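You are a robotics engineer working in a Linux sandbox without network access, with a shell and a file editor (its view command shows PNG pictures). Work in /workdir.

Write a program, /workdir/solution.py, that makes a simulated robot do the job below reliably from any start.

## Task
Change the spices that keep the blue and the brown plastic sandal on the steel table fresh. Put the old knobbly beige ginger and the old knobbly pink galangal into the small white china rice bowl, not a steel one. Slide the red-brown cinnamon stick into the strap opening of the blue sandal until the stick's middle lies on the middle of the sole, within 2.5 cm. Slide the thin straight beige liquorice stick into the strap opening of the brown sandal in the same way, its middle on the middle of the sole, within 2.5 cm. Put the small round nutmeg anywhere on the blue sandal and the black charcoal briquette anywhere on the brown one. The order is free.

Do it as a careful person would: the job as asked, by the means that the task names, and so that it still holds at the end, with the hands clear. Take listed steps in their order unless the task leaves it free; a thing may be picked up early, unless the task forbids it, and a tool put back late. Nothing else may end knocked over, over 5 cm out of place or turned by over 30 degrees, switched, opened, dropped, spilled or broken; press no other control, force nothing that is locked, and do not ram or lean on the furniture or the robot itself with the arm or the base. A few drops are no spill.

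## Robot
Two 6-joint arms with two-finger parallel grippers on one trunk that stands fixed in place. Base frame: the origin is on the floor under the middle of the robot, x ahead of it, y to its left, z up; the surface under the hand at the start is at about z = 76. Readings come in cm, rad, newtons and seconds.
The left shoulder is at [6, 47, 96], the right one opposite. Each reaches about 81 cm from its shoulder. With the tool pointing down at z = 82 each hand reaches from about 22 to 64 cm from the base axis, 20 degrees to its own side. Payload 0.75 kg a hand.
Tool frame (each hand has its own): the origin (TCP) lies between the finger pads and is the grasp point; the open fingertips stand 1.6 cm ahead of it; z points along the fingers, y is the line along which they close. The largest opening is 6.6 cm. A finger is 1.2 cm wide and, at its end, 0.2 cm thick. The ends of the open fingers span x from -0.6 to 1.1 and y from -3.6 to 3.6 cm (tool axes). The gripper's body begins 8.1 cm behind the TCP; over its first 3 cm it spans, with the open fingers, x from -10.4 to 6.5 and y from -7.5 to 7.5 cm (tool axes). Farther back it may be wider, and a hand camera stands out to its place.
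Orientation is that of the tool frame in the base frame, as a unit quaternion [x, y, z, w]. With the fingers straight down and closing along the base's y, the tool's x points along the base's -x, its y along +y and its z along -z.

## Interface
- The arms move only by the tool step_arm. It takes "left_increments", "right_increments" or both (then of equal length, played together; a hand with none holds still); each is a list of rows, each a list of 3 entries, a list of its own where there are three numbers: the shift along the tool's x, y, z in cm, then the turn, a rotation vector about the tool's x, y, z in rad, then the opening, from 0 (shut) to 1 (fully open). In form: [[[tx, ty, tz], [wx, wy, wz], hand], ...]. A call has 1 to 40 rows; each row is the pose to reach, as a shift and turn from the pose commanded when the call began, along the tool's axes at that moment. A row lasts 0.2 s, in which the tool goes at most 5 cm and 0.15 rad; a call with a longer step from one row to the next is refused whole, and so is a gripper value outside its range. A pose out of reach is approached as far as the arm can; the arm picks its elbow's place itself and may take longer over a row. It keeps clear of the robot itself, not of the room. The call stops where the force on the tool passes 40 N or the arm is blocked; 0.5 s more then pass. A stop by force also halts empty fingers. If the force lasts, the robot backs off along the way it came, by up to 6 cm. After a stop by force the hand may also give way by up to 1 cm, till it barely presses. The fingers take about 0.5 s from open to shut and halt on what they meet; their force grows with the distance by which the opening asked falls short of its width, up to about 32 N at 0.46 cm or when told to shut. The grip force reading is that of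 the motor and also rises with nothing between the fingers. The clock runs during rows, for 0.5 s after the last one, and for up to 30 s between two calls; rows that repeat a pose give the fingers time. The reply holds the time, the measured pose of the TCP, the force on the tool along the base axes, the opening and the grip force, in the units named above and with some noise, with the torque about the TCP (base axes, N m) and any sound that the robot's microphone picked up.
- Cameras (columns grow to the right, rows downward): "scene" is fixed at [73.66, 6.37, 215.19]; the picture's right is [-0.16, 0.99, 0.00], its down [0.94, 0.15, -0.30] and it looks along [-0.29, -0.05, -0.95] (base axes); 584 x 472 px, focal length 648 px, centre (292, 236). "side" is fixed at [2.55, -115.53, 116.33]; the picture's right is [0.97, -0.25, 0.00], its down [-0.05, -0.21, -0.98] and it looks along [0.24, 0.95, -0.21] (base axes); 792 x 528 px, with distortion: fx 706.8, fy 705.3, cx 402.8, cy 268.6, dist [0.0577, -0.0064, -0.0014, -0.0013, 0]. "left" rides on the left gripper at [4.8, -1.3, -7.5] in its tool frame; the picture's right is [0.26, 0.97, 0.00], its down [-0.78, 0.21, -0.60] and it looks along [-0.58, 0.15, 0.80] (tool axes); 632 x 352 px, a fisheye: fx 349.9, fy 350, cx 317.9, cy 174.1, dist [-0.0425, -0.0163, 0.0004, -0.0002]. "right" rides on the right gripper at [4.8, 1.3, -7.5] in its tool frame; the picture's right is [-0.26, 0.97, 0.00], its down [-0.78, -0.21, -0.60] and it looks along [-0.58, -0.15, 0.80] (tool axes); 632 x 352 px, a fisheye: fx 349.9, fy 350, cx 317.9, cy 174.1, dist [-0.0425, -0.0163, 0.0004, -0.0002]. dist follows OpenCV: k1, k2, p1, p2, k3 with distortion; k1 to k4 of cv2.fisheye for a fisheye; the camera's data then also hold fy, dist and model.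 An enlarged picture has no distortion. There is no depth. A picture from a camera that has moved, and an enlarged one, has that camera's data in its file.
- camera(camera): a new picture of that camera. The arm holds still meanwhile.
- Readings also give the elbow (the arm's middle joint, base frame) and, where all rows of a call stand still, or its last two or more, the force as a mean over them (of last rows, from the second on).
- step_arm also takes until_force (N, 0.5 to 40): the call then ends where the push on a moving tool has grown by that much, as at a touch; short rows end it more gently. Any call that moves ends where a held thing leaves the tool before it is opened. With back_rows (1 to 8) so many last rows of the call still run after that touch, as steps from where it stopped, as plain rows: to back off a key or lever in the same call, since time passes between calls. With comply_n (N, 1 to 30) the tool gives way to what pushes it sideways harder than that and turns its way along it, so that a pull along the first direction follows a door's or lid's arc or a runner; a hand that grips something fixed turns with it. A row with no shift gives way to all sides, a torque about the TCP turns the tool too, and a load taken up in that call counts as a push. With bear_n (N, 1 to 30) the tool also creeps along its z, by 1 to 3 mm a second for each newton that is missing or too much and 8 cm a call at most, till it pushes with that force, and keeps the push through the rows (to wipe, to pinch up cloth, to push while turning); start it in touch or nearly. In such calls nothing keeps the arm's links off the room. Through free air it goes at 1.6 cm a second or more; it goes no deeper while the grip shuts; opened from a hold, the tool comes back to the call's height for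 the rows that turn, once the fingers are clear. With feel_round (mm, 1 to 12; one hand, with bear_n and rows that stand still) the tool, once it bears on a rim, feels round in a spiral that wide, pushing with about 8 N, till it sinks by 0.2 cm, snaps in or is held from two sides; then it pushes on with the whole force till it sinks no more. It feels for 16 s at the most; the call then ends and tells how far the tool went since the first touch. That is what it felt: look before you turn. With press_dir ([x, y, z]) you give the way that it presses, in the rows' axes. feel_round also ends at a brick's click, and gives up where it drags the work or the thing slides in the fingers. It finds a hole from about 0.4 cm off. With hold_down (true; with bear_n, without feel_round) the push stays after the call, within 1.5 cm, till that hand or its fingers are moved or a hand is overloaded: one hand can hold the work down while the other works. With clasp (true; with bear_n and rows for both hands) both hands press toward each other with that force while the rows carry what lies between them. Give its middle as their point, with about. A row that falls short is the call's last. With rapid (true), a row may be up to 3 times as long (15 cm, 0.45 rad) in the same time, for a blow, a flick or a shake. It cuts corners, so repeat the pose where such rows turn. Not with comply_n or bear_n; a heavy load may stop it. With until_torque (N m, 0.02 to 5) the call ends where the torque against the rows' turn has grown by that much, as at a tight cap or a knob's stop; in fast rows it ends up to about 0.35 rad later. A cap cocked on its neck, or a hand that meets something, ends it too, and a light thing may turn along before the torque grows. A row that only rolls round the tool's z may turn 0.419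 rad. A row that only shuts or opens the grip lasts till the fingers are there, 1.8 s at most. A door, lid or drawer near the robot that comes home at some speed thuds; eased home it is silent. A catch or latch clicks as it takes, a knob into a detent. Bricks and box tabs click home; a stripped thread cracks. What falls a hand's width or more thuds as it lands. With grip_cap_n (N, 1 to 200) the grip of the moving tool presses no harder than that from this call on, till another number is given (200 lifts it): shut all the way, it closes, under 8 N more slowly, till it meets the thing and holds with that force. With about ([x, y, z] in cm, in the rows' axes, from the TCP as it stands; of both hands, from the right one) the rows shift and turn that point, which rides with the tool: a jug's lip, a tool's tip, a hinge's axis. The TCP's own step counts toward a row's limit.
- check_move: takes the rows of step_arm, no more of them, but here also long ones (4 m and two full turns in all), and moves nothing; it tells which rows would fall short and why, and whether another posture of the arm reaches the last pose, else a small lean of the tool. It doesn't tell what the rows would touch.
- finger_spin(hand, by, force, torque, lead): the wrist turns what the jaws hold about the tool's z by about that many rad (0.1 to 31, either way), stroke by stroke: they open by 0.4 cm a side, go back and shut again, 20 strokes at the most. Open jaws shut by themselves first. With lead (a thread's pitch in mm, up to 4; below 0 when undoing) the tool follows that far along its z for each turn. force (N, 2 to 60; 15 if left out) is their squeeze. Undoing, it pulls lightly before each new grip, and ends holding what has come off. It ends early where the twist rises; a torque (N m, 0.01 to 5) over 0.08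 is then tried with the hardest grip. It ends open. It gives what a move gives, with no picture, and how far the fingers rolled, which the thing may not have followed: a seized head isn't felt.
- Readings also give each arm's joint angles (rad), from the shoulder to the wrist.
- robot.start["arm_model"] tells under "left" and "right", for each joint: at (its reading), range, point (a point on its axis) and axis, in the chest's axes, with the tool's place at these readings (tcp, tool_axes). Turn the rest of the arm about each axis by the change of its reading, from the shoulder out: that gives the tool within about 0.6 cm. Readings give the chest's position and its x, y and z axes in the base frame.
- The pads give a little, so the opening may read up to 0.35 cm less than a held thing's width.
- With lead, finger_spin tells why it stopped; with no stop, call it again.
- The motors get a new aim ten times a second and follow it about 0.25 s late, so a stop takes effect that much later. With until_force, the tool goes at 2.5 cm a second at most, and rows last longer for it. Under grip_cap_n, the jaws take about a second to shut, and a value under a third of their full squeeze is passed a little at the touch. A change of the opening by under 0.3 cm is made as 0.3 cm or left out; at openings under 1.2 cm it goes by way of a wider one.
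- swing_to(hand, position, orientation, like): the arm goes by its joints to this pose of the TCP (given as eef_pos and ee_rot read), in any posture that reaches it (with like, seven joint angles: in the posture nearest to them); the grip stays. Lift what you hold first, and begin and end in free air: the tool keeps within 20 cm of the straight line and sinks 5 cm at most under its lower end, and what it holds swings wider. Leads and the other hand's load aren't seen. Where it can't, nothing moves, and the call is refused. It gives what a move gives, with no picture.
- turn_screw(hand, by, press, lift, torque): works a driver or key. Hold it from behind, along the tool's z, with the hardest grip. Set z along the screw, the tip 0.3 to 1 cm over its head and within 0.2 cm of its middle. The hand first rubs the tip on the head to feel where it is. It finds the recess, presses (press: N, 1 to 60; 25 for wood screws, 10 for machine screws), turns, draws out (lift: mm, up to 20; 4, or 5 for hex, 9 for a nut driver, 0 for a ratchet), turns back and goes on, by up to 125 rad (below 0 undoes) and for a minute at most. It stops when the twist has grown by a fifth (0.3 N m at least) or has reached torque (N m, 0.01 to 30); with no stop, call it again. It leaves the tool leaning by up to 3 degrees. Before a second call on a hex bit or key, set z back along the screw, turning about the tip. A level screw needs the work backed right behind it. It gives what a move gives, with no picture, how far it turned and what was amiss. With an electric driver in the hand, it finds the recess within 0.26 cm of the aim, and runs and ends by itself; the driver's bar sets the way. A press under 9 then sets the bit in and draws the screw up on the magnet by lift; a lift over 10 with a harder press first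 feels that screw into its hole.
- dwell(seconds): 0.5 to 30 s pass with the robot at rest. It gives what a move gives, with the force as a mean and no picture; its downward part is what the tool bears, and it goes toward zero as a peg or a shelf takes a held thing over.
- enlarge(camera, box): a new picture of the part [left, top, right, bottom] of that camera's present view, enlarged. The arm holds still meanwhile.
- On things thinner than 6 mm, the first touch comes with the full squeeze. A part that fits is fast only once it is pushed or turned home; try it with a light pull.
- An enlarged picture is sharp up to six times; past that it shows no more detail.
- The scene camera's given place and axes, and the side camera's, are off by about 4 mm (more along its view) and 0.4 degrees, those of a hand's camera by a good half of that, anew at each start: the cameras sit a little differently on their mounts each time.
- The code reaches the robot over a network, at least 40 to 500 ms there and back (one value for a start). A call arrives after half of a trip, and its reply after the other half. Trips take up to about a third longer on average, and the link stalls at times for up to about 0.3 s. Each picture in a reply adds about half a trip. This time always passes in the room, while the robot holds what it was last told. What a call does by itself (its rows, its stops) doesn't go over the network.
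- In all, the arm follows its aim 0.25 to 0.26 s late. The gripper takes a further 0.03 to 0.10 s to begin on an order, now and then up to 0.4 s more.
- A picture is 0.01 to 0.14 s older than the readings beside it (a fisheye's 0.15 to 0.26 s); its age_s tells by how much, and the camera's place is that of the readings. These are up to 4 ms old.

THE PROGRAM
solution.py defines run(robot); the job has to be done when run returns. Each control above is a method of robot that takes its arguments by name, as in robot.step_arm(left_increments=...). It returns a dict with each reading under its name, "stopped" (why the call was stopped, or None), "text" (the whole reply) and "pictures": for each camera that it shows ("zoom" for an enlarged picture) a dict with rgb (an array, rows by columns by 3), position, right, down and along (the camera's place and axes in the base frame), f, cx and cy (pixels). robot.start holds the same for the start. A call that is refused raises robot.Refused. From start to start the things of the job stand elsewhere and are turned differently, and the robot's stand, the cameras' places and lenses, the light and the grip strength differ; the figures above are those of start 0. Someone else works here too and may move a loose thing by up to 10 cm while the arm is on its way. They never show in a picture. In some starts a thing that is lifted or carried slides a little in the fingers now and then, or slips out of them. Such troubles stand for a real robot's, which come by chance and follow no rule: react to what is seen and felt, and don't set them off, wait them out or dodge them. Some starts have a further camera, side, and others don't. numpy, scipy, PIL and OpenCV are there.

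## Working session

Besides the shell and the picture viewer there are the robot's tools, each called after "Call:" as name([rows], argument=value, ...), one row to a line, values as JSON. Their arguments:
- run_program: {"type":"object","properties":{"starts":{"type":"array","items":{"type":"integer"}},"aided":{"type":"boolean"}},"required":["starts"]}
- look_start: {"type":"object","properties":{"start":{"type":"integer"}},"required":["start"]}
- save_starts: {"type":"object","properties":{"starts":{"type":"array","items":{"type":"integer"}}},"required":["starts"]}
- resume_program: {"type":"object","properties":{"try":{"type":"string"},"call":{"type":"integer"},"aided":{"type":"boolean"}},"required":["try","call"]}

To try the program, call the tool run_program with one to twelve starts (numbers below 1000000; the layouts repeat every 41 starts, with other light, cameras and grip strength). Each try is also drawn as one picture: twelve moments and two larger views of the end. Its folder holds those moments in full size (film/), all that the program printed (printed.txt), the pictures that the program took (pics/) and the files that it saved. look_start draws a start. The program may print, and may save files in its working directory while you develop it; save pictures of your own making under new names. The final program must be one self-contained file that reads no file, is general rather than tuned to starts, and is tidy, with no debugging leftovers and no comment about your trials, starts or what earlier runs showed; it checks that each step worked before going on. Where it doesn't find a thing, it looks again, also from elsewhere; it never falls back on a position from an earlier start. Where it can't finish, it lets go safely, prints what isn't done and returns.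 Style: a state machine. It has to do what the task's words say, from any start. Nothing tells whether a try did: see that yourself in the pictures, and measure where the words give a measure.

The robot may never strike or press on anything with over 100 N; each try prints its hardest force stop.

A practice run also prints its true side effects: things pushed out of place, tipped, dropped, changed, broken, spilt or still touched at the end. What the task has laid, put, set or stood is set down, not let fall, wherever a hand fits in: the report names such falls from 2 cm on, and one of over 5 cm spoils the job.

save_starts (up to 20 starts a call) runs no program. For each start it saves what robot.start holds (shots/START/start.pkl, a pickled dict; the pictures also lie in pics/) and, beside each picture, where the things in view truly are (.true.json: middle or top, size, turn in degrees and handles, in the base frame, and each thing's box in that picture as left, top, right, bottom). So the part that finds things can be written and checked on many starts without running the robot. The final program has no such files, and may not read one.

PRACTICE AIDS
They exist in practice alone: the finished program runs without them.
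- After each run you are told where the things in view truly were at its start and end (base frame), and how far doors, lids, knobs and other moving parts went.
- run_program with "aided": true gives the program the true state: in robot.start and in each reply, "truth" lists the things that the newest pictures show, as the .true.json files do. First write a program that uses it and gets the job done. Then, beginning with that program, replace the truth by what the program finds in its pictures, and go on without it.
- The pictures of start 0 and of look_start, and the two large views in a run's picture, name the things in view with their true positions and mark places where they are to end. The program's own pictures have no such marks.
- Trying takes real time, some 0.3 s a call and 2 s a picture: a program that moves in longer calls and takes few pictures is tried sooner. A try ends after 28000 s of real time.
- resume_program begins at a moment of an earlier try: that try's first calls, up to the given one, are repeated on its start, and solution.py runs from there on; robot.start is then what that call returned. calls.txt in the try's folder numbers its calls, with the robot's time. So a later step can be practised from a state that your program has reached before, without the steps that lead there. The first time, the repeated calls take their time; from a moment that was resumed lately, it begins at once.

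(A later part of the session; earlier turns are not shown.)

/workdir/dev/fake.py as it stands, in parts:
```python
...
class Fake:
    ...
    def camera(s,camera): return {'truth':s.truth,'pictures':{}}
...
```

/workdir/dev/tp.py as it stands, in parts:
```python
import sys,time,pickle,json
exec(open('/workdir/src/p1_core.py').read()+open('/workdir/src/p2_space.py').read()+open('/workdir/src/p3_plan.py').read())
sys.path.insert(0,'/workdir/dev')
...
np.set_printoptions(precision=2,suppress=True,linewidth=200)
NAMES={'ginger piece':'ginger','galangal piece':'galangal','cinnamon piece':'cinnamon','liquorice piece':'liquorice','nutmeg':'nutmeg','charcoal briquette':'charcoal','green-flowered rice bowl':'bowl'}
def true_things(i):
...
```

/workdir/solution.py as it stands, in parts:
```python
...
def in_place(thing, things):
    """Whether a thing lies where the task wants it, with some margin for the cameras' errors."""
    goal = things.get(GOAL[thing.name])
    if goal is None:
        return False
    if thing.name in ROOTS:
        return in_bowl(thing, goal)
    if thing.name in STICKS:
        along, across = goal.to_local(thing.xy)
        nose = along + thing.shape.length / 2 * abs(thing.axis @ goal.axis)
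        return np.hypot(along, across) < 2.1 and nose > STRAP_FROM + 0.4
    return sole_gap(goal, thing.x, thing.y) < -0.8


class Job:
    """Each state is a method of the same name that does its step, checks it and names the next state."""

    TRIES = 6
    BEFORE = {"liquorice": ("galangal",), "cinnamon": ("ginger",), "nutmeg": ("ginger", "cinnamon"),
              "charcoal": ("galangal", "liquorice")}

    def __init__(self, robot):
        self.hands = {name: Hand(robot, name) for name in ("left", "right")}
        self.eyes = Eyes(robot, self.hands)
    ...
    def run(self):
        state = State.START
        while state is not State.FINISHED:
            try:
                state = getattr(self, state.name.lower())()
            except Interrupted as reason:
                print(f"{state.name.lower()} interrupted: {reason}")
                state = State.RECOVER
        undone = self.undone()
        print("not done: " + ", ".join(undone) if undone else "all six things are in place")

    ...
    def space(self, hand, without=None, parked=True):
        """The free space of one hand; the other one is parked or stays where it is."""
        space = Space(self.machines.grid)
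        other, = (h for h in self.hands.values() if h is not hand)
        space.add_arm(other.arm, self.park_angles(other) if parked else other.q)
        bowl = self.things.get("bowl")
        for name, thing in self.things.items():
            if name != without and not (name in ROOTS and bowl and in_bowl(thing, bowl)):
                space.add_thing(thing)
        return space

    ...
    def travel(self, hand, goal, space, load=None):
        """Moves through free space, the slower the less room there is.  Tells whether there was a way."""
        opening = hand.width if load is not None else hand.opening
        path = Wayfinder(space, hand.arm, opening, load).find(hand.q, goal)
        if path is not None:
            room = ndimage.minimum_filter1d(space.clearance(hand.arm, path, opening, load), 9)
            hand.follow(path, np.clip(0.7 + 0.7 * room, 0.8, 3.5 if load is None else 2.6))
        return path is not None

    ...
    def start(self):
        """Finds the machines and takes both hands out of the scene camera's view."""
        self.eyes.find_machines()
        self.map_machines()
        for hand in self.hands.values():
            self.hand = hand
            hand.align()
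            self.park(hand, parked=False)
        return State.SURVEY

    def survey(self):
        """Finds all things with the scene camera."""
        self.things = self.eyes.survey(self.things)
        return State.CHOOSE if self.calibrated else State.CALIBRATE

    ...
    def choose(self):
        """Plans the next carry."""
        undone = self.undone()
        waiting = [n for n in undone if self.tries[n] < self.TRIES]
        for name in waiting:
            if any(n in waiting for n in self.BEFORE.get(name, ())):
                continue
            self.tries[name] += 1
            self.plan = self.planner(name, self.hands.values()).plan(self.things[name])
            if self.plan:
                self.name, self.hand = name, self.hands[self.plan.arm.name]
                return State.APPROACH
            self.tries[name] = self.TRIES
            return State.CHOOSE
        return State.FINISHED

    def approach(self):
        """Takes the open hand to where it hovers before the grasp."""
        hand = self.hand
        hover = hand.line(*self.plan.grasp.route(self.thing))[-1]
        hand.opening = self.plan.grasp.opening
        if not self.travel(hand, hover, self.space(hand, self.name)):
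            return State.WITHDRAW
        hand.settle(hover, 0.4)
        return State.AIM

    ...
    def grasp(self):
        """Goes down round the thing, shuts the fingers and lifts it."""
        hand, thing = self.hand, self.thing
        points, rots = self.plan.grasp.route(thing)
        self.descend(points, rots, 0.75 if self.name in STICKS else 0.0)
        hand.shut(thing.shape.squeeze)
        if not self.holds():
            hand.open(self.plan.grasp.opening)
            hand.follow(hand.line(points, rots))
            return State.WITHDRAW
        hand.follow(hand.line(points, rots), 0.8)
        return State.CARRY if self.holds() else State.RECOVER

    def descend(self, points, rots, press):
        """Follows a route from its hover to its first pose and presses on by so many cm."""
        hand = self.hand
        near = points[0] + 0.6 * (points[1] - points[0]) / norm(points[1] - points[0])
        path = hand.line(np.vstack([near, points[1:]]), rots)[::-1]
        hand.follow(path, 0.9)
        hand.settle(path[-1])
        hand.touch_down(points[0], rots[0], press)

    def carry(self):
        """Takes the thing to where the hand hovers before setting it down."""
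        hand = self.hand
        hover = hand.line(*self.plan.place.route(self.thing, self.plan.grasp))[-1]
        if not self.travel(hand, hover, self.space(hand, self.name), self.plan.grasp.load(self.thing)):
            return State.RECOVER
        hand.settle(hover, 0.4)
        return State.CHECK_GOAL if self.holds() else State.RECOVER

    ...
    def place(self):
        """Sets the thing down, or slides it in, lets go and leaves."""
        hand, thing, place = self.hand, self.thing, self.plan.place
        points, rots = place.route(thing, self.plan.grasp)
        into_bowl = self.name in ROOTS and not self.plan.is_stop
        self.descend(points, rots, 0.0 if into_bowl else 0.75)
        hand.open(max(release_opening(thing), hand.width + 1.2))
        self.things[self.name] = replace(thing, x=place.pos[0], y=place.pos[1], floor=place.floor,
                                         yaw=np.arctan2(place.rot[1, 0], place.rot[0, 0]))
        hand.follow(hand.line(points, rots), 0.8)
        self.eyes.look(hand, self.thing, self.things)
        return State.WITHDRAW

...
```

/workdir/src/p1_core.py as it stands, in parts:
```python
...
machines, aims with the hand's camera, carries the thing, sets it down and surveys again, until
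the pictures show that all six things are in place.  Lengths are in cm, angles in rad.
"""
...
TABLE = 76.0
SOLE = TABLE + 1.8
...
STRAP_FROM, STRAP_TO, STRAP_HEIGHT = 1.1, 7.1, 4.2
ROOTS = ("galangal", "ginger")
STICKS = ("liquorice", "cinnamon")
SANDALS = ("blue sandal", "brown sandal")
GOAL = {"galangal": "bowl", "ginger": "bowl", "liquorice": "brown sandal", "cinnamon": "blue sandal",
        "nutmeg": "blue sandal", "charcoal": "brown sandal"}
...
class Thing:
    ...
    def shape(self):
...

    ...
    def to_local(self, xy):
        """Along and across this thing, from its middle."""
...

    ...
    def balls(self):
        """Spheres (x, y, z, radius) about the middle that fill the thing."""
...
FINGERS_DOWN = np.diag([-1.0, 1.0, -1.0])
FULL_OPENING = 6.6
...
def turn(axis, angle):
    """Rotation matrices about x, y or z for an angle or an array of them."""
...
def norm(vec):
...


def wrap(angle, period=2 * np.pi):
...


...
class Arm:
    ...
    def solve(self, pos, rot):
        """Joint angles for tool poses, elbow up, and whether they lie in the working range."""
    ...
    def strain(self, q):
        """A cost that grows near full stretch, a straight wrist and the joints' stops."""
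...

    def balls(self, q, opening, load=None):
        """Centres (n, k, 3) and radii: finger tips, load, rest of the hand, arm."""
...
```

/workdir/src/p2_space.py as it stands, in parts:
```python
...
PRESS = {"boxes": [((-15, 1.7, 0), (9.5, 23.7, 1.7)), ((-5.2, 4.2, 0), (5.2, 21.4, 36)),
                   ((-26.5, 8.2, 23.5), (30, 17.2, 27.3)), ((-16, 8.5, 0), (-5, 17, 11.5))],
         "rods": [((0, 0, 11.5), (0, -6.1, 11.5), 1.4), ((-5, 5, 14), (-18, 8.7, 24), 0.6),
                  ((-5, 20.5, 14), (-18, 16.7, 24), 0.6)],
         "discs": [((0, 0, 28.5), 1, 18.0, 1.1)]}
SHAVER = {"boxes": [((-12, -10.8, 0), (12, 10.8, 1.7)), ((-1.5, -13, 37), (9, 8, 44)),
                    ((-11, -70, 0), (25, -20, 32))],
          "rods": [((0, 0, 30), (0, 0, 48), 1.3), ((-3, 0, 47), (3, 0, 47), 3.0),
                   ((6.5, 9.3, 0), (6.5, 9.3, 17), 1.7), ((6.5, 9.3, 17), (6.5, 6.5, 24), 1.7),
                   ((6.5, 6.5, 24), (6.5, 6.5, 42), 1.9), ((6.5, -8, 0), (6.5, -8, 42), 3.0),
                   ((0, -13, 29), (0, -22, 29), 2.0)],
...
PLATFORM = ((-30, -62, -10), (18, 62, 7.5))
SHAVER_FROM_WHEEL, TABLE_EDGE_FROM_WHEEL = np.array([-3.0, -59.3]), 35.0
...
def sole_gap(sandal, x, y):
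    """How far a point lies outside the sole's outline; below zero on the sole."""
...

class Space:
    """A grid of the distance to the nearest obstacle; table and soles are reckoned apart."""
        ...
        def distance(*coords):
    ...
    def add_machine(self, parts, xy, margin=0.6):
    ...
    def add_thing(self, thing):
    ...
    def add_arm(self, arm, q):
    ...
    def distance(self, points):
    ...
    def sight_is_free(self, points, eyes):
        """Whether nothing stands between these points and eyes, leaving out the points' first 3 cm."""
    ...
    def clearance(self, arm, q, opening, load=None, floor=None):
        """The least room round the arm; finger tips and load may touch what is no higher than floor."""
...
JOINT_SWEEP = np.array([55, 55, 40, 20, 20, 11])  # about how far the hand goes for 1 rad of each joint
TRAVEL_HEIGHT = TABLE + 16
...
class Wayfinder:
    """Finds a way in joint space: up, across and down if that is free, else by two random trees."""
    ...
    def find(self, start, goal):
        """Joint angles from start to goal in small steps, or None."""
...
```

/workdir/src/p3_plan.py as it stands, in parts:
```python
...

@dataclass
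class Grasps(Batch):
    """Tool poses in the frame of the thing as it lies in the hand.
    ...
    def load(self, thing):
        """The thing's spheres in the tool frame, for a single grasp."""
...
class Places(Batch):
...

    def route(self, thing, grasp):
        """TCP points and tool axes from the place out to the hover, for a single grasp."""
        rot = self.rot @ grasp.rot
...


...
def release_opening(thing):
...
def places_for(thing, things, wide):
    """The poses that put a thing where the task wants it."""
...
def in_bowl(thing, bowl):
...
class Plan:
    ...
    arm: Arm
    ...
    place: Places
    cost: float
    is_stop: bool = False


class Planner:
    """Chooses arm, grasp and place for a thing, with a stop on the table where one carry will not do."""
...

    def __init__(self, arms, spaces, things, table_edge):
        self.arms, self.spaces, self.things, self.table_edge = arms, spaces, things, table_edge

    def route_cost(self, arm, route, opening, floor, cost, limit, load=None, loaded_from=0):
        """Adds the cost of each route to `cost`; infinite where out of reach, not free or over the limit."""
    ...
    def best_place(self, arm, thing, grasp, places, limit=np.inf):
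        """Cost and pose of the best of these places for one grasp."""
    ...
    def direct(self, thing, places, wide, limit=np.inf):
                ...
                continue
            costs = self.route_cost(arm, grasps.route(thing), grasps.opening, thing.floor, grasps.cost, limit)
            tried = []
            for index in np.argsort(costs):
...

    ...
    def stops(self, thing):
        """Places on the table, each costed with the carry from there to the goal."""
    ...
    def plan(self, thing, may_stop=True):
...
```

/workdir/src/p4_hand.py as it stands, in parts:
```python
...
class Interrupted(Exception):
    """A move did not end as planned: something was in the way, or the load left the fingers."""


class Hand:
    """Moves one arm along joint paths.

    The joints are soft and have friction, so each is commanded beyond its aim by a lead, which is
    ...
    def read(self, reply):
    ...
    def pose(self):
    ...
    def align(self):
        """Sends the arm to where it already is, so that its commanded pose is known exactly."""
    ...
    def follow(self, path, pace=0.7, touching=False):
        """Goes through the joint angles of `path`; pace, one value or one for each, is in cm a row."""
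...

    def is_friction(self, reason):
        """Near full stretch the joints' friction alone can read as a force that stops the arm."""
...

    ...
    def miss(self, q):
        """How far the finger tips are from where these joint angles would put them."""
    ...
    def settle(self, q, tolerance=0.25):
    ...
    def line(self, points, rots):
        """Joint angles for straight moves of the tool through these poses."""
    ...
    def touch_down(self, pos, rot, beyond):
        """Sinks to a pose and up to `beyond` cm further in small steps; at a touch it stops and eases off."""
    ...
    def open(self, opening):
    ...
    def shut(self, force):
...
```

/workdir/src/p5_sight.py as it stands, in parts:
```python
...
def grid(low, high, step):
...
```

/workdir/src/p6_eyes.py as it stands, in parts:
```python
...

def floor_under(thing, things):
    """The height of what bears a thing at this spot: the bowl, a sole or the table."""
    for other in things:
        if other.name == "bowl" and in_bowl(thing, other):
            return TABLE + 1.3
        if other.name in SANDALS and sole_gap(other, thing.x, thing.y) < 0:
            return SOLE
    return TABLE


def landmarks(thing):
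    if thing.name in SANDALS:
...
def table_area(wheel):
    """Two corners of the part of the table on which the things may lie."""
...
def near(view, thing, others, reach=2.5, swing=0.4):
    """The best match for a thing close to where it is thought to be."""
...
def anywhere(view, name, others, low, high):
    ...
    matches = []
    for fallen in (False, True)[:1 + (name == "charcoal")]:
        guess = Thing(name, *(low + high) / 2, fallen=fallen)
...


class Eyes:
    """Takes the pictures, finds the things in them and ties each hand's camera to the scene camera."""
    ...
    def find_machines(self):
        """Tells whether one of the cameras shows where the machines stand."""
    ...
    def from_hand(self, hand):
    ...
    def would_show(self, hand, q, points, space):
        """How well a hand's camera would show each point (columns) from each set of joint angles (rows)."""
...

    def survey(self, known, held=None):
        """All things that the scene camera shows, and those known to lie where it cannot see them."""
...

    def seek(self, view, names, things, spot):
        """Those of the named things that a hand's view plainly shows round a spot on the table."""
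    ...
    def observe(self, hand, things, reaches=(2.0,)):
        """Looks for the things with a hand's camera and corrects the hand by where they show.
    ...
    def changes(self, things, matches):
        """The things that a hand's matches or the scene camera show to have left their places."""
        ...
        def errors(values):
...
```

```bash
cd /workdir && cat > src/p7_job.py <<'E'


# ------------------------------------------------------------------------------------------------
# The state machine
# ------------------------------------------------------------------------------------------------

class State(enum.Enum):
    START = enum.auto()
    SURVEY = enum.auto()
    CALIBRATE = enum.auto()
    SEARCH = enum.auto()
    CHOOSE = enum.auto()
    APPROACH = enum.auto()
    AIM = enum.auto()
    GRASP = enum.auto()
    CARRY = enum.auto()
    CHECK_GOAL = enum.auto()
    RELOCATE = enum.auto()
    PLACE = enum.auto()
    CONFIRM = enum.auto()
    PUT_BACK = enum.auto()
    LET_GO = enum.auto()
    WITHDRAW = enum.auto()
    FINISHED = enum.auto()


def in_place(thing, things):
    """Whether a thing lies where the task wants it, with some margin for the cameras' errors."""
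    goal = things.get(GOAL[thing.name])
    if goal is None:
        return False
    if thing.name in ROOTS:
        return in_bowl(thing, goal)
    if thing.name in STICKS:
        along, across = goal.to_local(thing.xy)
        nose = along + thing.shape.length / 2 * abs(thing.axis @ goal.axis)
        return np.hypot(along, across) < 2.1 and nose > STRAP_FROM + 0.4
    return sole_gap(goal, thing.x, thing.y) < -0.8


class Job:
    """Each state is a method of the same name that does its step, checks it and names the next state."""

    TRIES, LOOKS, MISHAPS = 8, 5, 30
    BEFORE = {"liquorice": ("galangal",), "cinnamon": ("ginger",), "nutmeg": ("ginger", "cinnamon"),
              "charcoal": ("galangal", "liquorice")}

    def __init__(self, robot):
        self.hands = {name: Hand(robot, name) for name in ("left", "right")}
        self.eyes = Eyes(robot, self.hands)
        self.things, self.last_known = {}, {}
        self.tries, self.failed_grasps, self.stuck = dict.fromkeys(GOAL, 0), {name: [] for name in GOAL}, set()
        self.looks, self.mishaps, self.calibrated, self.relocations = [], 0, False, 0
        self.machines = self.plan = self.name = self.hand = None

    def run(self):
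        state = State.START
        while state is not State.FINISHED:
            try:
                state = getattr(self, state.name.lower())()
            except Interrupted as reason:
                print(f"{state.name.lower()} interrupted: {reason}")
                state = self.after_mishap(state, reason)
        undone = self.undone()
        print("not done: " + ", ".join(undone) if undone else "all six things are in place")

    def after_mishap(self, state, reason):
        self.mishaps += 1
        if self.mishaps > self.MISHAPS and state in (State.LET_GO, State.WITHDRAW):
            return State.FINISHED
        if state in (State.APPROACH, State.GRASP):
            self.note_failed_grasp()
        if self.hand.load is not None and state is not State.PUT_BACK and not reason.is_slip:
            return State.PUT_BACK
        return State.LET_GO

    # What the states share

    @property
    def thing(self):
        return self.things[self.name]

    def undone(self):
        return [n for n in GOAL if n not in self.things or not in_place(self.things[n], self.things)]

    def missing(self):
        return [n for n in Eyes.ORDER if n not in self.things]

    def map_machines(self):
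        self.machines = Space()
        self.machines.add_machine(PRESS, self.eyes.wheel)
        self.machines.add_machine(SHAVER, self.eyes.wheel + SHAVER_FROM_WHEEL)
        self.machines.add_machine({"boxes": [PLATFORM]}, (0, 0))

    def space(self, hand, without=None, parked=True):
        """The free space of one hand; the other one is parked or stays where it is."""
        space = Space(self.machines.grid)
        other, = (h for h in self.hands.values() if h is not hand)
        space.add_arm(other.arm, self.park_angles(other) if parked else other.q)
        for name, thing in self.things.items():
            if name != without and not in_bowl(thing, self.things.get("bowl")):
                space.add_thing(thing)
        return space

    def planner(self, name, hands):
        return Planner([h.arm for h in hands], {h.name: self.space(h, name) for h in hands}, self.things,
                       self.eyes.wheel[0] - TABLE_EDGE_FROM_WHEEL, self.failed_grasps[name])

    def note_failed_grasp(self):
        if self.plan:
            self.failed_grasps[self.name].append((self.hand.name, self.thing.xy, self.plan.grasp.route(self.thing)[1][0]))

    @staticmethod
    def park_angles(hand):
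        side = -hand.arm.sign
        return hand.arm.solve(np.array([24, 43 * side, 103.0]), turn(2, side * np.radians(60)) @ FINGERS_DOWN)[0]

    def travel(self, hand, goal, space):
        """Moves through free space, the slower the less room there is.  Tells whether there was a way."""
        opening = hand.opening if hand.load is None else hand.width
        path = Wayfinder(space, hand.arm, opening, hand.load).find(hand.q, goal)
        if path is not None:
            room = ndimage.minimum_filter1d(space.clearance(hand.arm, path, opening, hand.load), 9)
            hand.follow(path, np.clip(0.7 + 0.7 * room, 0.8, 3.5 if hand.load is None else 2.6))
        return path is not None

    def travel_to_best(self, hand, poses, merits, space):
        """Goes to the best of some poses to which there is a way, and gives its number or None."""
        merits = merits - 0.002 * np.abs(merits).max() * norm((poses - hand.q) * JOINT_SWEEP)
        return next((i for i in np.argsort(-merits)[:5] if self.travel(hand, poses[i], space)), None)

    def free_poses(self, hand, space):
        """Joint angles, drawn at random, that hold the hand in free air over the table."""
        low, high = table_area(self.eyes.wheel)
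        x, y, z, yaw, pitch = np.random.default_rng(2).uniform(
            (low[0] - 6 if hand.load is None else low[0] + 6, low[1], TRAVEL_HEIGHT, -np.pi, -0.5),
            (*high, TRAVEL_HEIGHT + (14 if hand.load is None else 4), np.pi, 0.5), (12000, 5)).T
        q, ok = hand.arm.solve(np.column_stack([x, y, z]), turn(2, yaw) @ turn(1, pitch) @ FINGERS_DOWN)
        q = q[ok & (hand.arm.strain(q) < 0.2)]
        return q[space.clearance(hand.arm, q, FULL_OPENING, hand.load) > 4][:500]

    def park(self, hand, parked=True):
        goal = self.park_angles(hand)
        if hand.miss(goal) > 3 and not self.travel(hand, goal, self.space(hand, None, parked)):
            hand.retrace(0)
        hand.trail = [hand.reading]

    def holds(self):
        return 0.45 * self.thing.shape.width < self.hand.width < self.plan.grasp.opening - 0.15

    def descend(self, points, rots, press):
        """Follows a route from its hover to its first pose and presses on by so many cm."""
        hand = self.hand
        close = points[0] + 0.6 * (points[1] - points[0]) / norm(points[1] - points[0])
        path = hand.line(np.vstack([close, points[1:]]), rots)[::-1]
        hand.follow(path, 0.9)
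        hand.settle(path[-1])
        hand.touch_down(points[0], rots[0], press)

    def others(self):
        return {name: thing for name, thing in self.things.items() if name != self.name}

    def replan_place(self, limit=np.inf):
        """Finds a place at the goal for the grasp that the hand has.  Tells whether there is one."""
        planner = self.planner(self.name, [self.hand])
        for wide in (False, True):
            places = places_for(self.thing, self.things, wide)
            cost, place = planner.best_place(self.hand.arm, self.thing, self.plan.grasp, places, limit)
            if cost < limit:
                limit, self.plan = cost, replace(self.plan, place=place, is_stop=False)
        return np.isfinite(limit)

    # The states

    def start(self):
        """Finds the machines and takes both hands out of the scene camera's view."""
        if not self.eyes.find_machines():
            print("the machines on the table are not to be seen, so the arms stay where they are")
            return State.FINISHED
        self.map_machines()
        for hand in self.hands.values():
            self.hand = hand
            hand.align()
            self.park(hand, parked=False)
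        self.eyes.find_machines()
        self.map_machines()
        return State.SURVEY

    def survey(self):
        """Finds all things with the scene camera."""
        self.last_known.update(self.things)
        self.things = self.eyes.survey(self.things)
        if not self.calibrated:
            return State.CALIBRATE
        if not self.missing():
            self.looks = []
        return State.SEARCH if self.missing() and len(self.looks) < self.LOOKS else State.CHOOSE

    def calibrate(self):
        """Shows the things to each hand's camera from two sides, to learn where that hand truly is."""
        self.calibrated = True
        marks = np.vstack([np.zeros((0, 3))] + [landmarks(thing) for thing in self.things.values()])
        for hand in self.hands.values():
            self.hand, space = hand, self.space(hand)
            poses = self.free_poses(hand, space)
            shown = self.eyes.would_show(hand, poses, marks, self.machines)
            worth, fresh = np.ones(len(marks)), np.ones(len(poses))
            for _ in range(2):
                best = self.travel_to_best(hand, poses, fresh * (shown @ worth), space)
                if best is not None:
                    self.eyes.observe(hand, self.things, (4.5, 1.5))
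                    worth *= 1 - 0.6 * shown[best]
                    fresh *= np.clip(norm(poses[:, 3:] - poses[best, 3:]), 0.2, 1)
            self.park(hand)
        return State.SURVEY

    def search(self):
        """Looks for missing things with a hand's camera, first where they were or where the scene camera is blind."""
        missing, spots = self.missing(), grid(*table_area(self.eyes.wheel), 2.5)
        spots = np.column_stack([spots, np.full(len(spots), SOLE + 1)])
        hints = [self.last_known[n] for n in missing if n in self.last_known]
        hints += [self.things[s] for s in SANDALS if s in self.things and set(missing) & set(ROOTS) - set(self.last_known)]
        worth = (1.1 - self.machines.sight_is_free(spots, self.eyes.scene_position)) * (self.machines.distance(spots) > 0)
        worth *= 1 + sum(10 * np.exp(-norm(spots[:, :2] - hint.xy) ** 2 / 200) for hint in hints)
        worth *= np.prod([1 - 0.9 * shown for shown in self.looks], 0)
        options = []
        for hand in self.hands.values():
            space = self.space(hand)
            poses = self.free_poses(hand, space)
            options.append((hand, space, poses, self.eyes.would_show(hand, poses, spots, self.machines)))
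        self.hand, space, poses, shown = max(options, key=lambda option: (option[3] @ worth).max())
        self.looks.append(np.zeros(len(spots)))
        best = self.travel_to_best(self.hand, poses, shown @ worth, space)
        if best is not None:
            self.looks[-1] = shown[best]
            view, _ = self.eyes.observe(self.hand, self.things)
            spot = np.average(spots[:, :2], 0, shown[best] * worth + 1e-9)
            self.things.update(self.eyes.seek(view, missing, self.things, spot))
        return State.WITHDRAW

    def choose(self):
        """Plans the next carry."""
        waiting = [n for n in self.undone() if n in self.things and GOAL[n] in self.things
                   and self.tries[n] < self.TRIES and n not in self.stuck]
        ready = [n for n in waiting if not set(self.BEFORE.get(n, ())) & set(waiting)]
        if not ready or self.mishaps > self.MISHAPS:
            return State.FINISHED
        self.name = ready[0]
        self.tries[self.name] += 1
        self.plan = self.planner(self.name, self.hands.values()).plan(self.thing)
        if self.plan is None:
            self.stuck.add(self.name)
            return State.CHOOSE
        self.hand, self.relocations = self.hands[self.plan.arm.name], 0
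        return State.APPROACH

    def approach(self):
        """Takes the open hand to where it hovers before the grasp."""
        hand = self.hand
        hover = hand.line(*self.plan.grasp.route(self.thing))[-1]
        hand.opening = self.plan.grasp.opening
        if not self.travel(hand, hover, self.space(hand, self.name)):
            self.note_failed_grasp()
            return State.WITHDRAW
        hand.settle(hover, 0.4)
        return State.AIM

    def aim(self):
        """Finds the thing with the hand's camera and makes sure that nothing has moved meanwhile."""
        view, matches = self.eyes.observe(self.hand, self.things)
        match = matches[self.name] = near(view, self.thing, self.things.values(), 2.0)
        wary = self.tries[self.name] < self.TRIES - 2
        if wary and (self.eyes.changes(self.things, matches) or not match.found):
            if not match.found and not match.refutes:
                self.note_failed_grasp()
            return State.WITHDRAW
        if match.found:
            self.things[self.name] = match.thing
        return State.GRASP

    def grasp(self):
        """Goes down round the thing, shuts the fingers and lifts it."""
        hand, thing = self.hand, self.thing
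        points, rots = self.plan.grasp.route(thing)
        self.descend(points, rots, 0.75 if self.name in STICKS else 0.0)
        hand.shut(thing.shape.squeeze)
        if not self.holds():
            self.note_failed_grasp()
            hand.open(self.plan.grasp.opening)
            hand.follow(hand.line(points, rots))
            self.things[self.name] = replace(thing, sure=False)
            return State.WITHDRAW
        hand.load, self.plan.picked_at = self.plan.grasp.load(thing), len(hand.trail) - 1
        hand.follow(hand.line(points, rots), 0.8)
        return State.CARRY if self.holds() else State.LET_GO

    def carry(self):
        """Takes the thing to where the hand hovers before setting it down."""
        hand = self.hand
        hover = hand.line(*self.plan.place.route(self.thing, self.plan.grasp))[-1]
        if not self.travel(hand, hover, self.space(hand, self.name)):
            self.note_failed_grasp()
            return State.PUT_BACK
        hand.settle(hover, 0.4)
        return State.CHECK_GOAL if self.holds() else State.LET_GO

    def check_goal(self):
        """Makes sure that nothing has moved meanwhile, and fits the place to the goal as the hand sees it."""
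        others, name = self.others(), GOAL[self.name]
        view, matches = self.eyes.observe(self.hand, others)
        if self.plan.is_stop:
            doubt = self.eyes.changes(others, matches)
        else:
            match = matches[name] = near(view, others[name], others.values(), 2.0, 0.25)
            doubt = self.eyes.changes(others, matches) or not match.found
            if match.found and match.seen > 0.35:
                self.plan.place = self.plan.place.moved(others[name], match.thing)
                self.things[name] = match.thing
        return State.RELOCATE if doubt and self.relocations < 1 else State.PLACE

    def relocate(self):
        """Holds the thing aside, surveys the table again and finds a new place for it."""
        hand, space = self.hand, self.space(self.hand, self.name)
        self.relocations += 1
        spots = grid(self.plan.place.pos[:2] - 12, self.plan.place.pos[:2] + 12, 4)
        poses = self.free_poses(hand, space)
        hidden = self.eyes.would_hide(hand, poses, np.column_stack([spots, np.full(len(spots), SOLE)]))
        self.travel_to_best(hand, poses, 1 - hidden.mean(1), space)
        self.last_known.update(self.things)
        self.things = {**self.eyes.survey(self.things, held=self.name), self.name: self.thing}
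        if GOAL[self.name] not in self.things:
            return State.PUT_BACK
        if not self.replan_place():
            planner = self.planner(self.name, [hand])
            cost, stop = planner.best_place(hand.arm, self.thing, self.plan.grasp, planner.stops(self.thing))
            if not np.isfinite(cost):
                return State.PUT_BACK
            self.plan = replace(self.plan, place=stop, is_stop=True)
        return State.CARRY

    def place(self):
        """Sets the thing down, or slides it in, lets go and leaves."""
        hand, thing, place = self.hand, self.thing, self.plan.place
        points, rots = place.route(thing, self.plan.grasp)
        self.descend(points, rots, 0.0 if self.name in ROOTS and not self.plan.is_stop else 0.75)
        hand.open(max(release_opening(thing), hand.width + 1.2))
        hand.load = None
        self.things[self.name] = place.expected(thing, self.others().values())
        hand.follow(hand.line(points, rots), 0.8)
        return State.CONFIRM

    def confirm(self):
        """Looks with the hand's camera whether the thing lies where it was set down."""
        match = near(self.eyes.from_hand(self.hand), self.thing, self.things.values(), 2.5, np.pi / 2)
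        if match.is_clear:
            self.things[self.name] = match.thing
        self.stuck.clear()
        return State.WITHDRAW

    def put_back(self):
        """Takes the thing back, the way it came, to where it was picked up."""
        self.hand.retrace(self.plan.picked_at)
        return State.LET_GO

    def let_go(self):
        """Opens the hand after a step that failed; what it held has to be found anew."""
        hand = self.hand
        if hand.load is not None:
            x, y, _ = hand.pose[0]
            self.things[self.name], hand.load = replace(self.thing, x=x, y=y, sure=False), None
        hand.open(max(hand.width + 1.5, 3.0) if hand.opening == 0 else hand.opening)
        return State.WITHDRAW

    def withdraw(self):
        """Takes the hand out of the scene camera's view."""
        self.park(self.hand)
        self.hand.align()
        return State.SURVEY


def run(robot):
    Job(robot).run()
E
python3 - <<'E'
p='/workdir/src/p4_hand.py'; s=open(p).read()
s=s.replace('''or the load left the fingers."""
''','''or the load left the fingers."""

    @property
    def is_slip(self):
        return "left the tool" in str(self)
''')
s=s.replace('''    def is_friction(self''','''    def retrace(self, index):
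        """Goes back along the hand's own trail to one of its entries."""
        way, self.trail = self.trail[index:], self.trail[:index + 1]
        self.follow(np.array(way[::-1]) + self.offset, 1.2)
        del self.trail[index + 1:]

    def is_friction(self''')
open(p,'w').write(s)
p='/workdir/src/p3_plan.py'; s=open(p).read()
s=s.replace('''    def route(self, thing, grasp):
        """TCP points and tool axes from the place''','''    def moved(self, before, after):
        """A single place, carried along with its goal from one pose to another."""
        rot = turn(2, wrap(after.yaw - before.yaw))
        pos = np.append(after.xy, 0) + rot @ (self.pos - np.append(before.xy, 0))
        return replace(self, pos=pos, rot=rot @ self.rot, slide=None if self.slide is None else rot @ self.slide)

    def expected(self, thing, others):
        """The thing as it should lie after being let go at a single place."""
        thing = replace(thing, x=self.pos[0], y=self.pos[1], yaw=np.arctan2(self.rot[1, 0], self.rot[0, 0]), sure=False)
        return replace(thing, floor=floor_under(thing, others))

    def route(self, thing, grasp):
        """TCP points and tool axes from the place''')
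s=s.replace('''    cost: float
    is_stop: bool = False
''','''    cost: float
    is_stop: bool = False
    picked_at: int = 0  # the grasp's entry in the hand's trail
''')
s=s.replace('''    def __init__(self, arms, spaces, things, table_edge):
        self.arms, self.spaces, self.things, self.table_edge = arms, spaces, things, table_edge
''','''    def __init__(self, arms, spaces, things, table_edge, failed=()):
        self.arms, self.spaces, self.things, self.table_edge, self.failed = arms, spaces, things, table_edge, failed

    def reluctance(self, arm, thing, rots):
        """A cost for grasps like those that have failed on the thing where it lies."""
        return sum(2.5 * np.exp(-((rots - rot) ** 2).sum((1, 2)) / 0.5) for name, xy, rot in self.failed
                   if name == arm.name and norm(xy - thing.xy) < 3)
''')
s=s.replace('''            costs = self.route_cost(arm, grasps.route(thing), grasps.opening, thing.floor, grasps.cost, limit)
''','''            route = grasps.route(thing)
            costs = self.route_cost(arm, route, grasps.opening, thing.floor,
                                    grasps.cost + self.reluctance(arm, thing, route[1][:, 0]), limit)
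''')
fl='''def floor_under(thing, things):
    """The height of what bears a thing at this spot: the bowl, a sole or the table."""
    for other in things:
        if other.name == "bowl" and in_bowl(thing, other):
            return TABLE + 1.3
        if other.name in SANDALS and sole_gap(other, thing.x, thing.y) < 0:
            return SOLE
    return TABLE


'''
s=s.replace("@dataclass\nclass Plan:",fl+"@dataclass\nclass Plan:")
open(p,'w').write(s)
p='/workdir/src/p6_eyes.py'; s=open(p).read()
assert fl in s
s=s.replace(fl,'')
s=s.replace('''    def survey(self, known, held=None):''','''    def would_hide(self, hand, q, points):
        """Whether an arm would hide each point (columns) from the scene camera at each set of joint angles (rows)."""
        centres, radii = hand.arm.balls(q, hand.width, hand.load)
        rays = points - self.scene_position
        offs = centres[:, radii > 1] - self.scene_position
        squares = (offs ** 2).sum(-1)[..., None] - (offs @ (rays.T / norm(rays))) ** 2
        return np.any(squares < (radii[radii > 1, None] + 2) ** 2, 1)

    def survey(self, known, held=None):''')
open(p,'w').write(s)
E
cat dev/fake.py dev/tp.py dev/hard.py dev/st.py dev/lg.py
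```

```text
"""A kinematic stand-in for the robot (no pictures), to catch plain coding errors."""
import sys,os,pickle,json
sys.path.insert(0,'/workdir/dev'); sys.path.insert(0,'/workdir')
import numpy as np, geo, solution as S
from scipy.spatial.transform import Rotation as R
class Fake:
    class Refused(Exception): pass
    def __init__(s,i):
        s.start=geo.load(i); L={}
        for c in('scene','side','left','right'):
            for t in geo.truth(i,c): L[(t['name'],tuple(t['centre']))]=t
        s.truth=s.start['truth']=list(L.values()); s.r={k:v for k,v in s.start.items() if k!='pictures'}
        s.arm={h:S.Arm(h,s.start) for h in('left','right')}; s.q={h:geo.qof(s.start,h) for h in s.arm}
        s.cmd={h:s.arm[h].pose(s.q[h]) for h in s.arm}; s.held={h:None for h in s.arm}; s.t=0
    def camera(s,camera): return {'truth':s.truth,'pictures':{}}
    def enlarge(s,camera,box): return {'truth':s.truth,'pictures':{}}
    def swing_to(s,hand,position,orientation,like):
        s.cmd[hand]=(np.array(position),R.from_quat(orientation).as_matrix()); return dict(s.r)
    def step_arm(s,grip_cap_n=None,**k):
        (key,rows),=k.items(); h=key.split('_')[0]; p0,R0=s.cmd[h]; pp,Rp=p0,R0; assert 1<=len(rows)<=40
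        for d,w,g in rows:
            p,Q=p0+R0@d,R0@R.from_rotvec(w).as_matrix()
            if np.linalg.norm(p-pp)>5 or R.from_matrix(Rp.T@Q).magnitude()>0.15: raise s.Refused('long')
            pp,Rp=p,Q; qc=s.arm[h].solve(p,Q)[0]; lo,hi=np.radians([[-.1,-2.5,-.9,-.2,-.3,-.2],[.1,-.3,.1,.2,.1,.2]])
            s.q[h]=qc-np.clip(qc-s.q[h],lo,hi); s.t+=.2
        s.cmd[h]=(p,Q); p,Q=s.arm[h].pose(s.q[h]); s.t+=.6
        if g==0 and not s.held[h]:
            t=min((t for t in s.truth if t['name'] in S.NAMES),key=lambda t:np.linalg.norm(t['centre']-p)); s.held[h]=(t,Q.T@(t['centre']-p),Q.T@S.turn(2,np.radians(t['yaw'])))
        if s.held[h]:
            t,o,M=s.held[h]; t['centre']=list(p+Q@o); t['yaw']=np.degrees(np.arctan2((Q@M)[1,0],(Q@M)[0,0])); t['foot_top_z']=[t['centre'][2]-t['size'][2]/2,0]
        if g>0: s.held[h]=None
        s.r[h+'_gripper_width']=S.SHAPES[S.NAMES[s.held[h][0]['name']]].width if s.held[h] else g*6.6
        s.r[h+'_joint angles']=np.insert(s.q[h],2,0); s.r['clock']=s.t
        return dict(s.r)
os.makedirs('/tmp/fk',exist_ok=True); os.chdir('/tmp/fk'); S.run(Fake(int(sys.argv[1])))
import sys,time,pickle,json
exec(open('/workdir/src/p1_core.py').read()+open('/workdir/src/p2_space.py').read()+open('/workdir/src/p3_plan.py').read())
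sys.path.insert(0,'/workdir/dev')
from geo import load, truth
np.set_printoptions(precision=2,suppress=True,linewidth=200)
NAMES={'ginger piece':'ginger','galangal piece':'galangal','cinnamon piece':'cinnamon','liquorice piece':'liquorice','nutmeg':'nutmeg','charcoal briquette':'charcoal','green-flowered rice bowl':'bowl'}
def true_things(i):
    L={}
    for c in('scene','side','left','right'):
        for t in truth(i,c): L[(t['name'],tuple(t['centre']))]=t
    T={};sand=[]
    for t in L.values():
        x,y,_=t['centre']
        if t['name'] in NAMES: T[NAMES[t['name']]]=Thing(NAMES[t['name']],x,y,np.radians(t['yaw']),t['foot_top_z'][0])
        if t['name']=='plastic sandal': sand.append(t)
        if t['name']=='sugar cane press wheel': hub=np.array([t['pivot'][0],t['pivot'][1]-1.2])
    for n,r in(('blue sandal','ginger'),('brown sandal','galangal')):
        t=min(sand,key=lambda t:norm(T[r].xy-t['centre'][:2])); T[n]=Thing(n,*t['centre'][:2],np.radians(t['yaw']))
    return T,hub
def park(arm):
    rot=turn(2,-arm.sign*np.radians(60))@FINGERS_DOWN
    return arm.solve(np.array([24,-arm.sign*43,103.]),rot)[0]
if __name__=='__main__':
  for i in map(int,sys.argv[1:]):
    s=load(i); arms=[Arm(h,s) for h in('left','right')]; T,hub=true_things(i)
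    t0=time.time(); fixed=Space(); fixed.add_machine(PRESS,hub); fixed.add_machine(SHAVER,hub+(-3,-59.3)); fixed.add_machine({'boxes':[PLATFORM]},(0,0))
    base={}
    for a,b in(arms,arms[::-1]):
        sp=Space(fixed.grid); sp.add_arm(b,park(b)); base[a.name]=sp
    out=[]
    for n in GOAL:
        for k in range(3):
            spaces={}
            for a in arms:
                sp=Space(base[a.name].grid)
                for m,t in T.items():
                    if m!=n and not(m in ROOTS and in_bowl(t,T['bowl'])): sp.add_thing(t)
                spaces[a.name]=sp
            P=Planner(arms,spaces,T,hub[0]-35.5).plan(T[n],k==0)
            if P is None: out.append(n[:3]+':NONE'); break
            g=P.grasp; a=P.arm; sp=spaces[a.name]; r0=g.route(T[n]); r1=P.place.route(T[n],g)
            q0=a.solve(*r0)[0]; q1=a.solve(*r1)[0]
            w=Wayfinder(sp,a,g.opening).find(park(a),q0[-1]); w2=Wayfinder(sp,a,T[n].shape.width,g.load(T[n])).find(q0[-1],q1[-1])
            room=min(sp.clearance(a,q0,g.opening,None,T[n].floor).min(),sp.clearance(a,q1,release_opening(T[n]),None,P.place.floor).min())
            Q=P.place.rot; c=P.place.pos
            out.append('%s:%s%.1f/t%d/%.1f%s'%(n[:3],a.name[0],P.cost,np.degrees(np.arccos(-r0[1][0,2,2])),room,('' if w is not None else ' NOWAY1')+('' if w2 is not None else ' NOWAY2')))
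            T[n]=replace(T[n],x=c[0],y=c[1],yaw=np.arctan2(Q[1,0],Q[0,0]),floor=P.place.floor)
            if not P.is_stop: break
    print(i,' '.join(out),'%.0fs'%(time.time()-t0),flush=True)
import sys; sys.path.insert(0,'/workdir/dev')
from tp import *
def setup(i,skip):
    s=load(i); arms=[Arm(h,s) for h in('left','right')]; T,hub=true_things(i)
    sp=Space(); sp.add_machine(PRESS,hub); sp.add_machine(SHAVER,hub+(-3,-59.3))
    for m,t in T.items():
        if m not in skip: sp.add_thing(t)
    return arms,T,hub,sp
tilt,az,spin=combinations(np.radians(np.arange(0,86,5)),np.radians(np.arange(-180,180,7.5)),np.radians(np.arange(0,360,7.5)))
R=turn(2,az)@turn(1,-tilt)@FINGERS_DOWN@turn(2,spin)
def scan(i,n,skip,pt,axis,opening,floor,s0):
    arms,T,hub,sp=setup(i,skip)
    P=pt(T); a=axis(T)
    pos=P-apply(R,(0.25,0,s0)); pos[:,2]=np.maximum(pos[:,2],floor+tip_depth(R,opening))
    print(i,n,P,'hub',hub,'axis',np.degrees(np.arctan2(a[1],a[0])).round())
    for arm in arms:
        q,ok=arm.solve(pos,R); idx=np.where(ok)[0]
        if not len(idx): print('   ',arm.name,'out of reach'); continue
        room=sp.clearance(arm,q[idx],opening,None,floor)
        y=R[idx,:,1]; mis=np.degrees(np.arcsin(np.abs(y@a))); roll=np.degrees(np.arcsin(np.abs(y[:,2])))
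        o=[]
        for mm,rr in((8,8),(30,8),(45,8),(90,8),(15,16),(30,16),(10,36),(25,36),(10,55),(25,55)):
            m=(mis<=mm)&(roll<=rr)
            if m.any():
                k=np.where(m)[0][np.argmax(room[m])]; o.append('m%d r%d: %.1f(t%d a%d)'%(mm,rr,room[k],np.degrees(tilt[idx[k]]),np.degrees(az[idx[k]])))
        print('   ',arm.name,' | '.join(o))
for i in (5,9,12): scan(i,'gal',['galangal'],lambda T:T['galangal'].centre,lambda T:T['galangal'].axis,4.2,SOLE,0.7)
scan(14,'gin',['ginger'],lambda T:T['ginger'].centre,lambda T:T['ginger'].axis,4.8,SOLE,0.7)
for i,s in((5,'brown'),(6,'brown'),(9,'brown'),(12,'brown'),(14,'blue')):
    scan(i,'stick',['galangal','ginger','charcoal'],lambda T:np.r_[T[s+' sandal'].to_world(-3.2),SOLE+.5],lambda T:T[s+' sandal'].axis,2.0,SOLE,1.25)
for i in(20,22):
  for h in(2.6,0): scan(i,'cha%d'%h,['charcoal','galangal'],lambda T:T['charcoal'].centre+(0,0,h),lambda T:UP,5.4,TABLE,0.7)
import sys,pickle
exec(open('/workdir/src/p1_core.py').read())
np.set_printoptions(precision=2,suppress=True,linewidth=200)
for f in sys.argv[1:]:
  L=pickle.load(open(f+'/log.pkl','rb'))
  for i,d in enumerate(L):
    if d.get('stopped') and '40 N' in d['stopped']:
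        k=[k for k in d['args'] if k.endswith('increments')][0]; h=k.split('_')[0]; a=Arm(h,L[0]); rows=d['args'][k]
        n=int(d['stopped'].split('row ')[1].split()[0]); c0=d['before'][h][0]; p0,R0=a.pose(c0)
        c=np.array([c0]+[a.solve(p0+R0@r[0],R0@Rotation.from_rotvec(r[1]).as_matrix())[0] for r in rows]); q=np.array(d[h+'_joint angles'])[JOINTS]
        prev=[e for e in L[:i] if h+'_joint angles' in e][-1]
        print(i,d['state'],d['name'][:3],'row',n,'/',len(rows),'b %.2f'%(q[2]-.196),'z',d[h+'_eef_pos'][2],'prevstop' if prev.get('stopped') else '','sh',np.degrees(c[max(n-3,0):n+1,1]-q[1]).round(1),'el',np.degrees(c[max(n-3,0):n+1,2]-q[2]).round(1))
import sys,pickle,numpy as np
np.set_printoptions(precision=2,suppress=True,linewidth=200)
L=pickle.load(open(sys.argv[1]+'/log.pkl','rb'))
for d in L[int(sys.argv[2]):int(sys.argv[3])+1]:
    if d['call']=='step_arm':
        k=[k for k in d['args'] if k.endswith('increments')][0]; h=k.split('_')[0]; rows=d['args'][k]
        print(d['index'],d['state'],h[0],len(rows),'last',np.round(rows[-1][0],1),'pos',np.array(d[h+'_eef_pos']),'F',np.round(d[h+'_ft_force'],0),'w',d[h+'_gripper_width'],d[h+'_gripper_force'],'q',np.round(d[h+'_joint angles'],2)[[0,1,3,4,5,6]],(d['stopped'] or '')[:60])
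    else: print(d['index'],d['state'],d['call'],d['args'])
```

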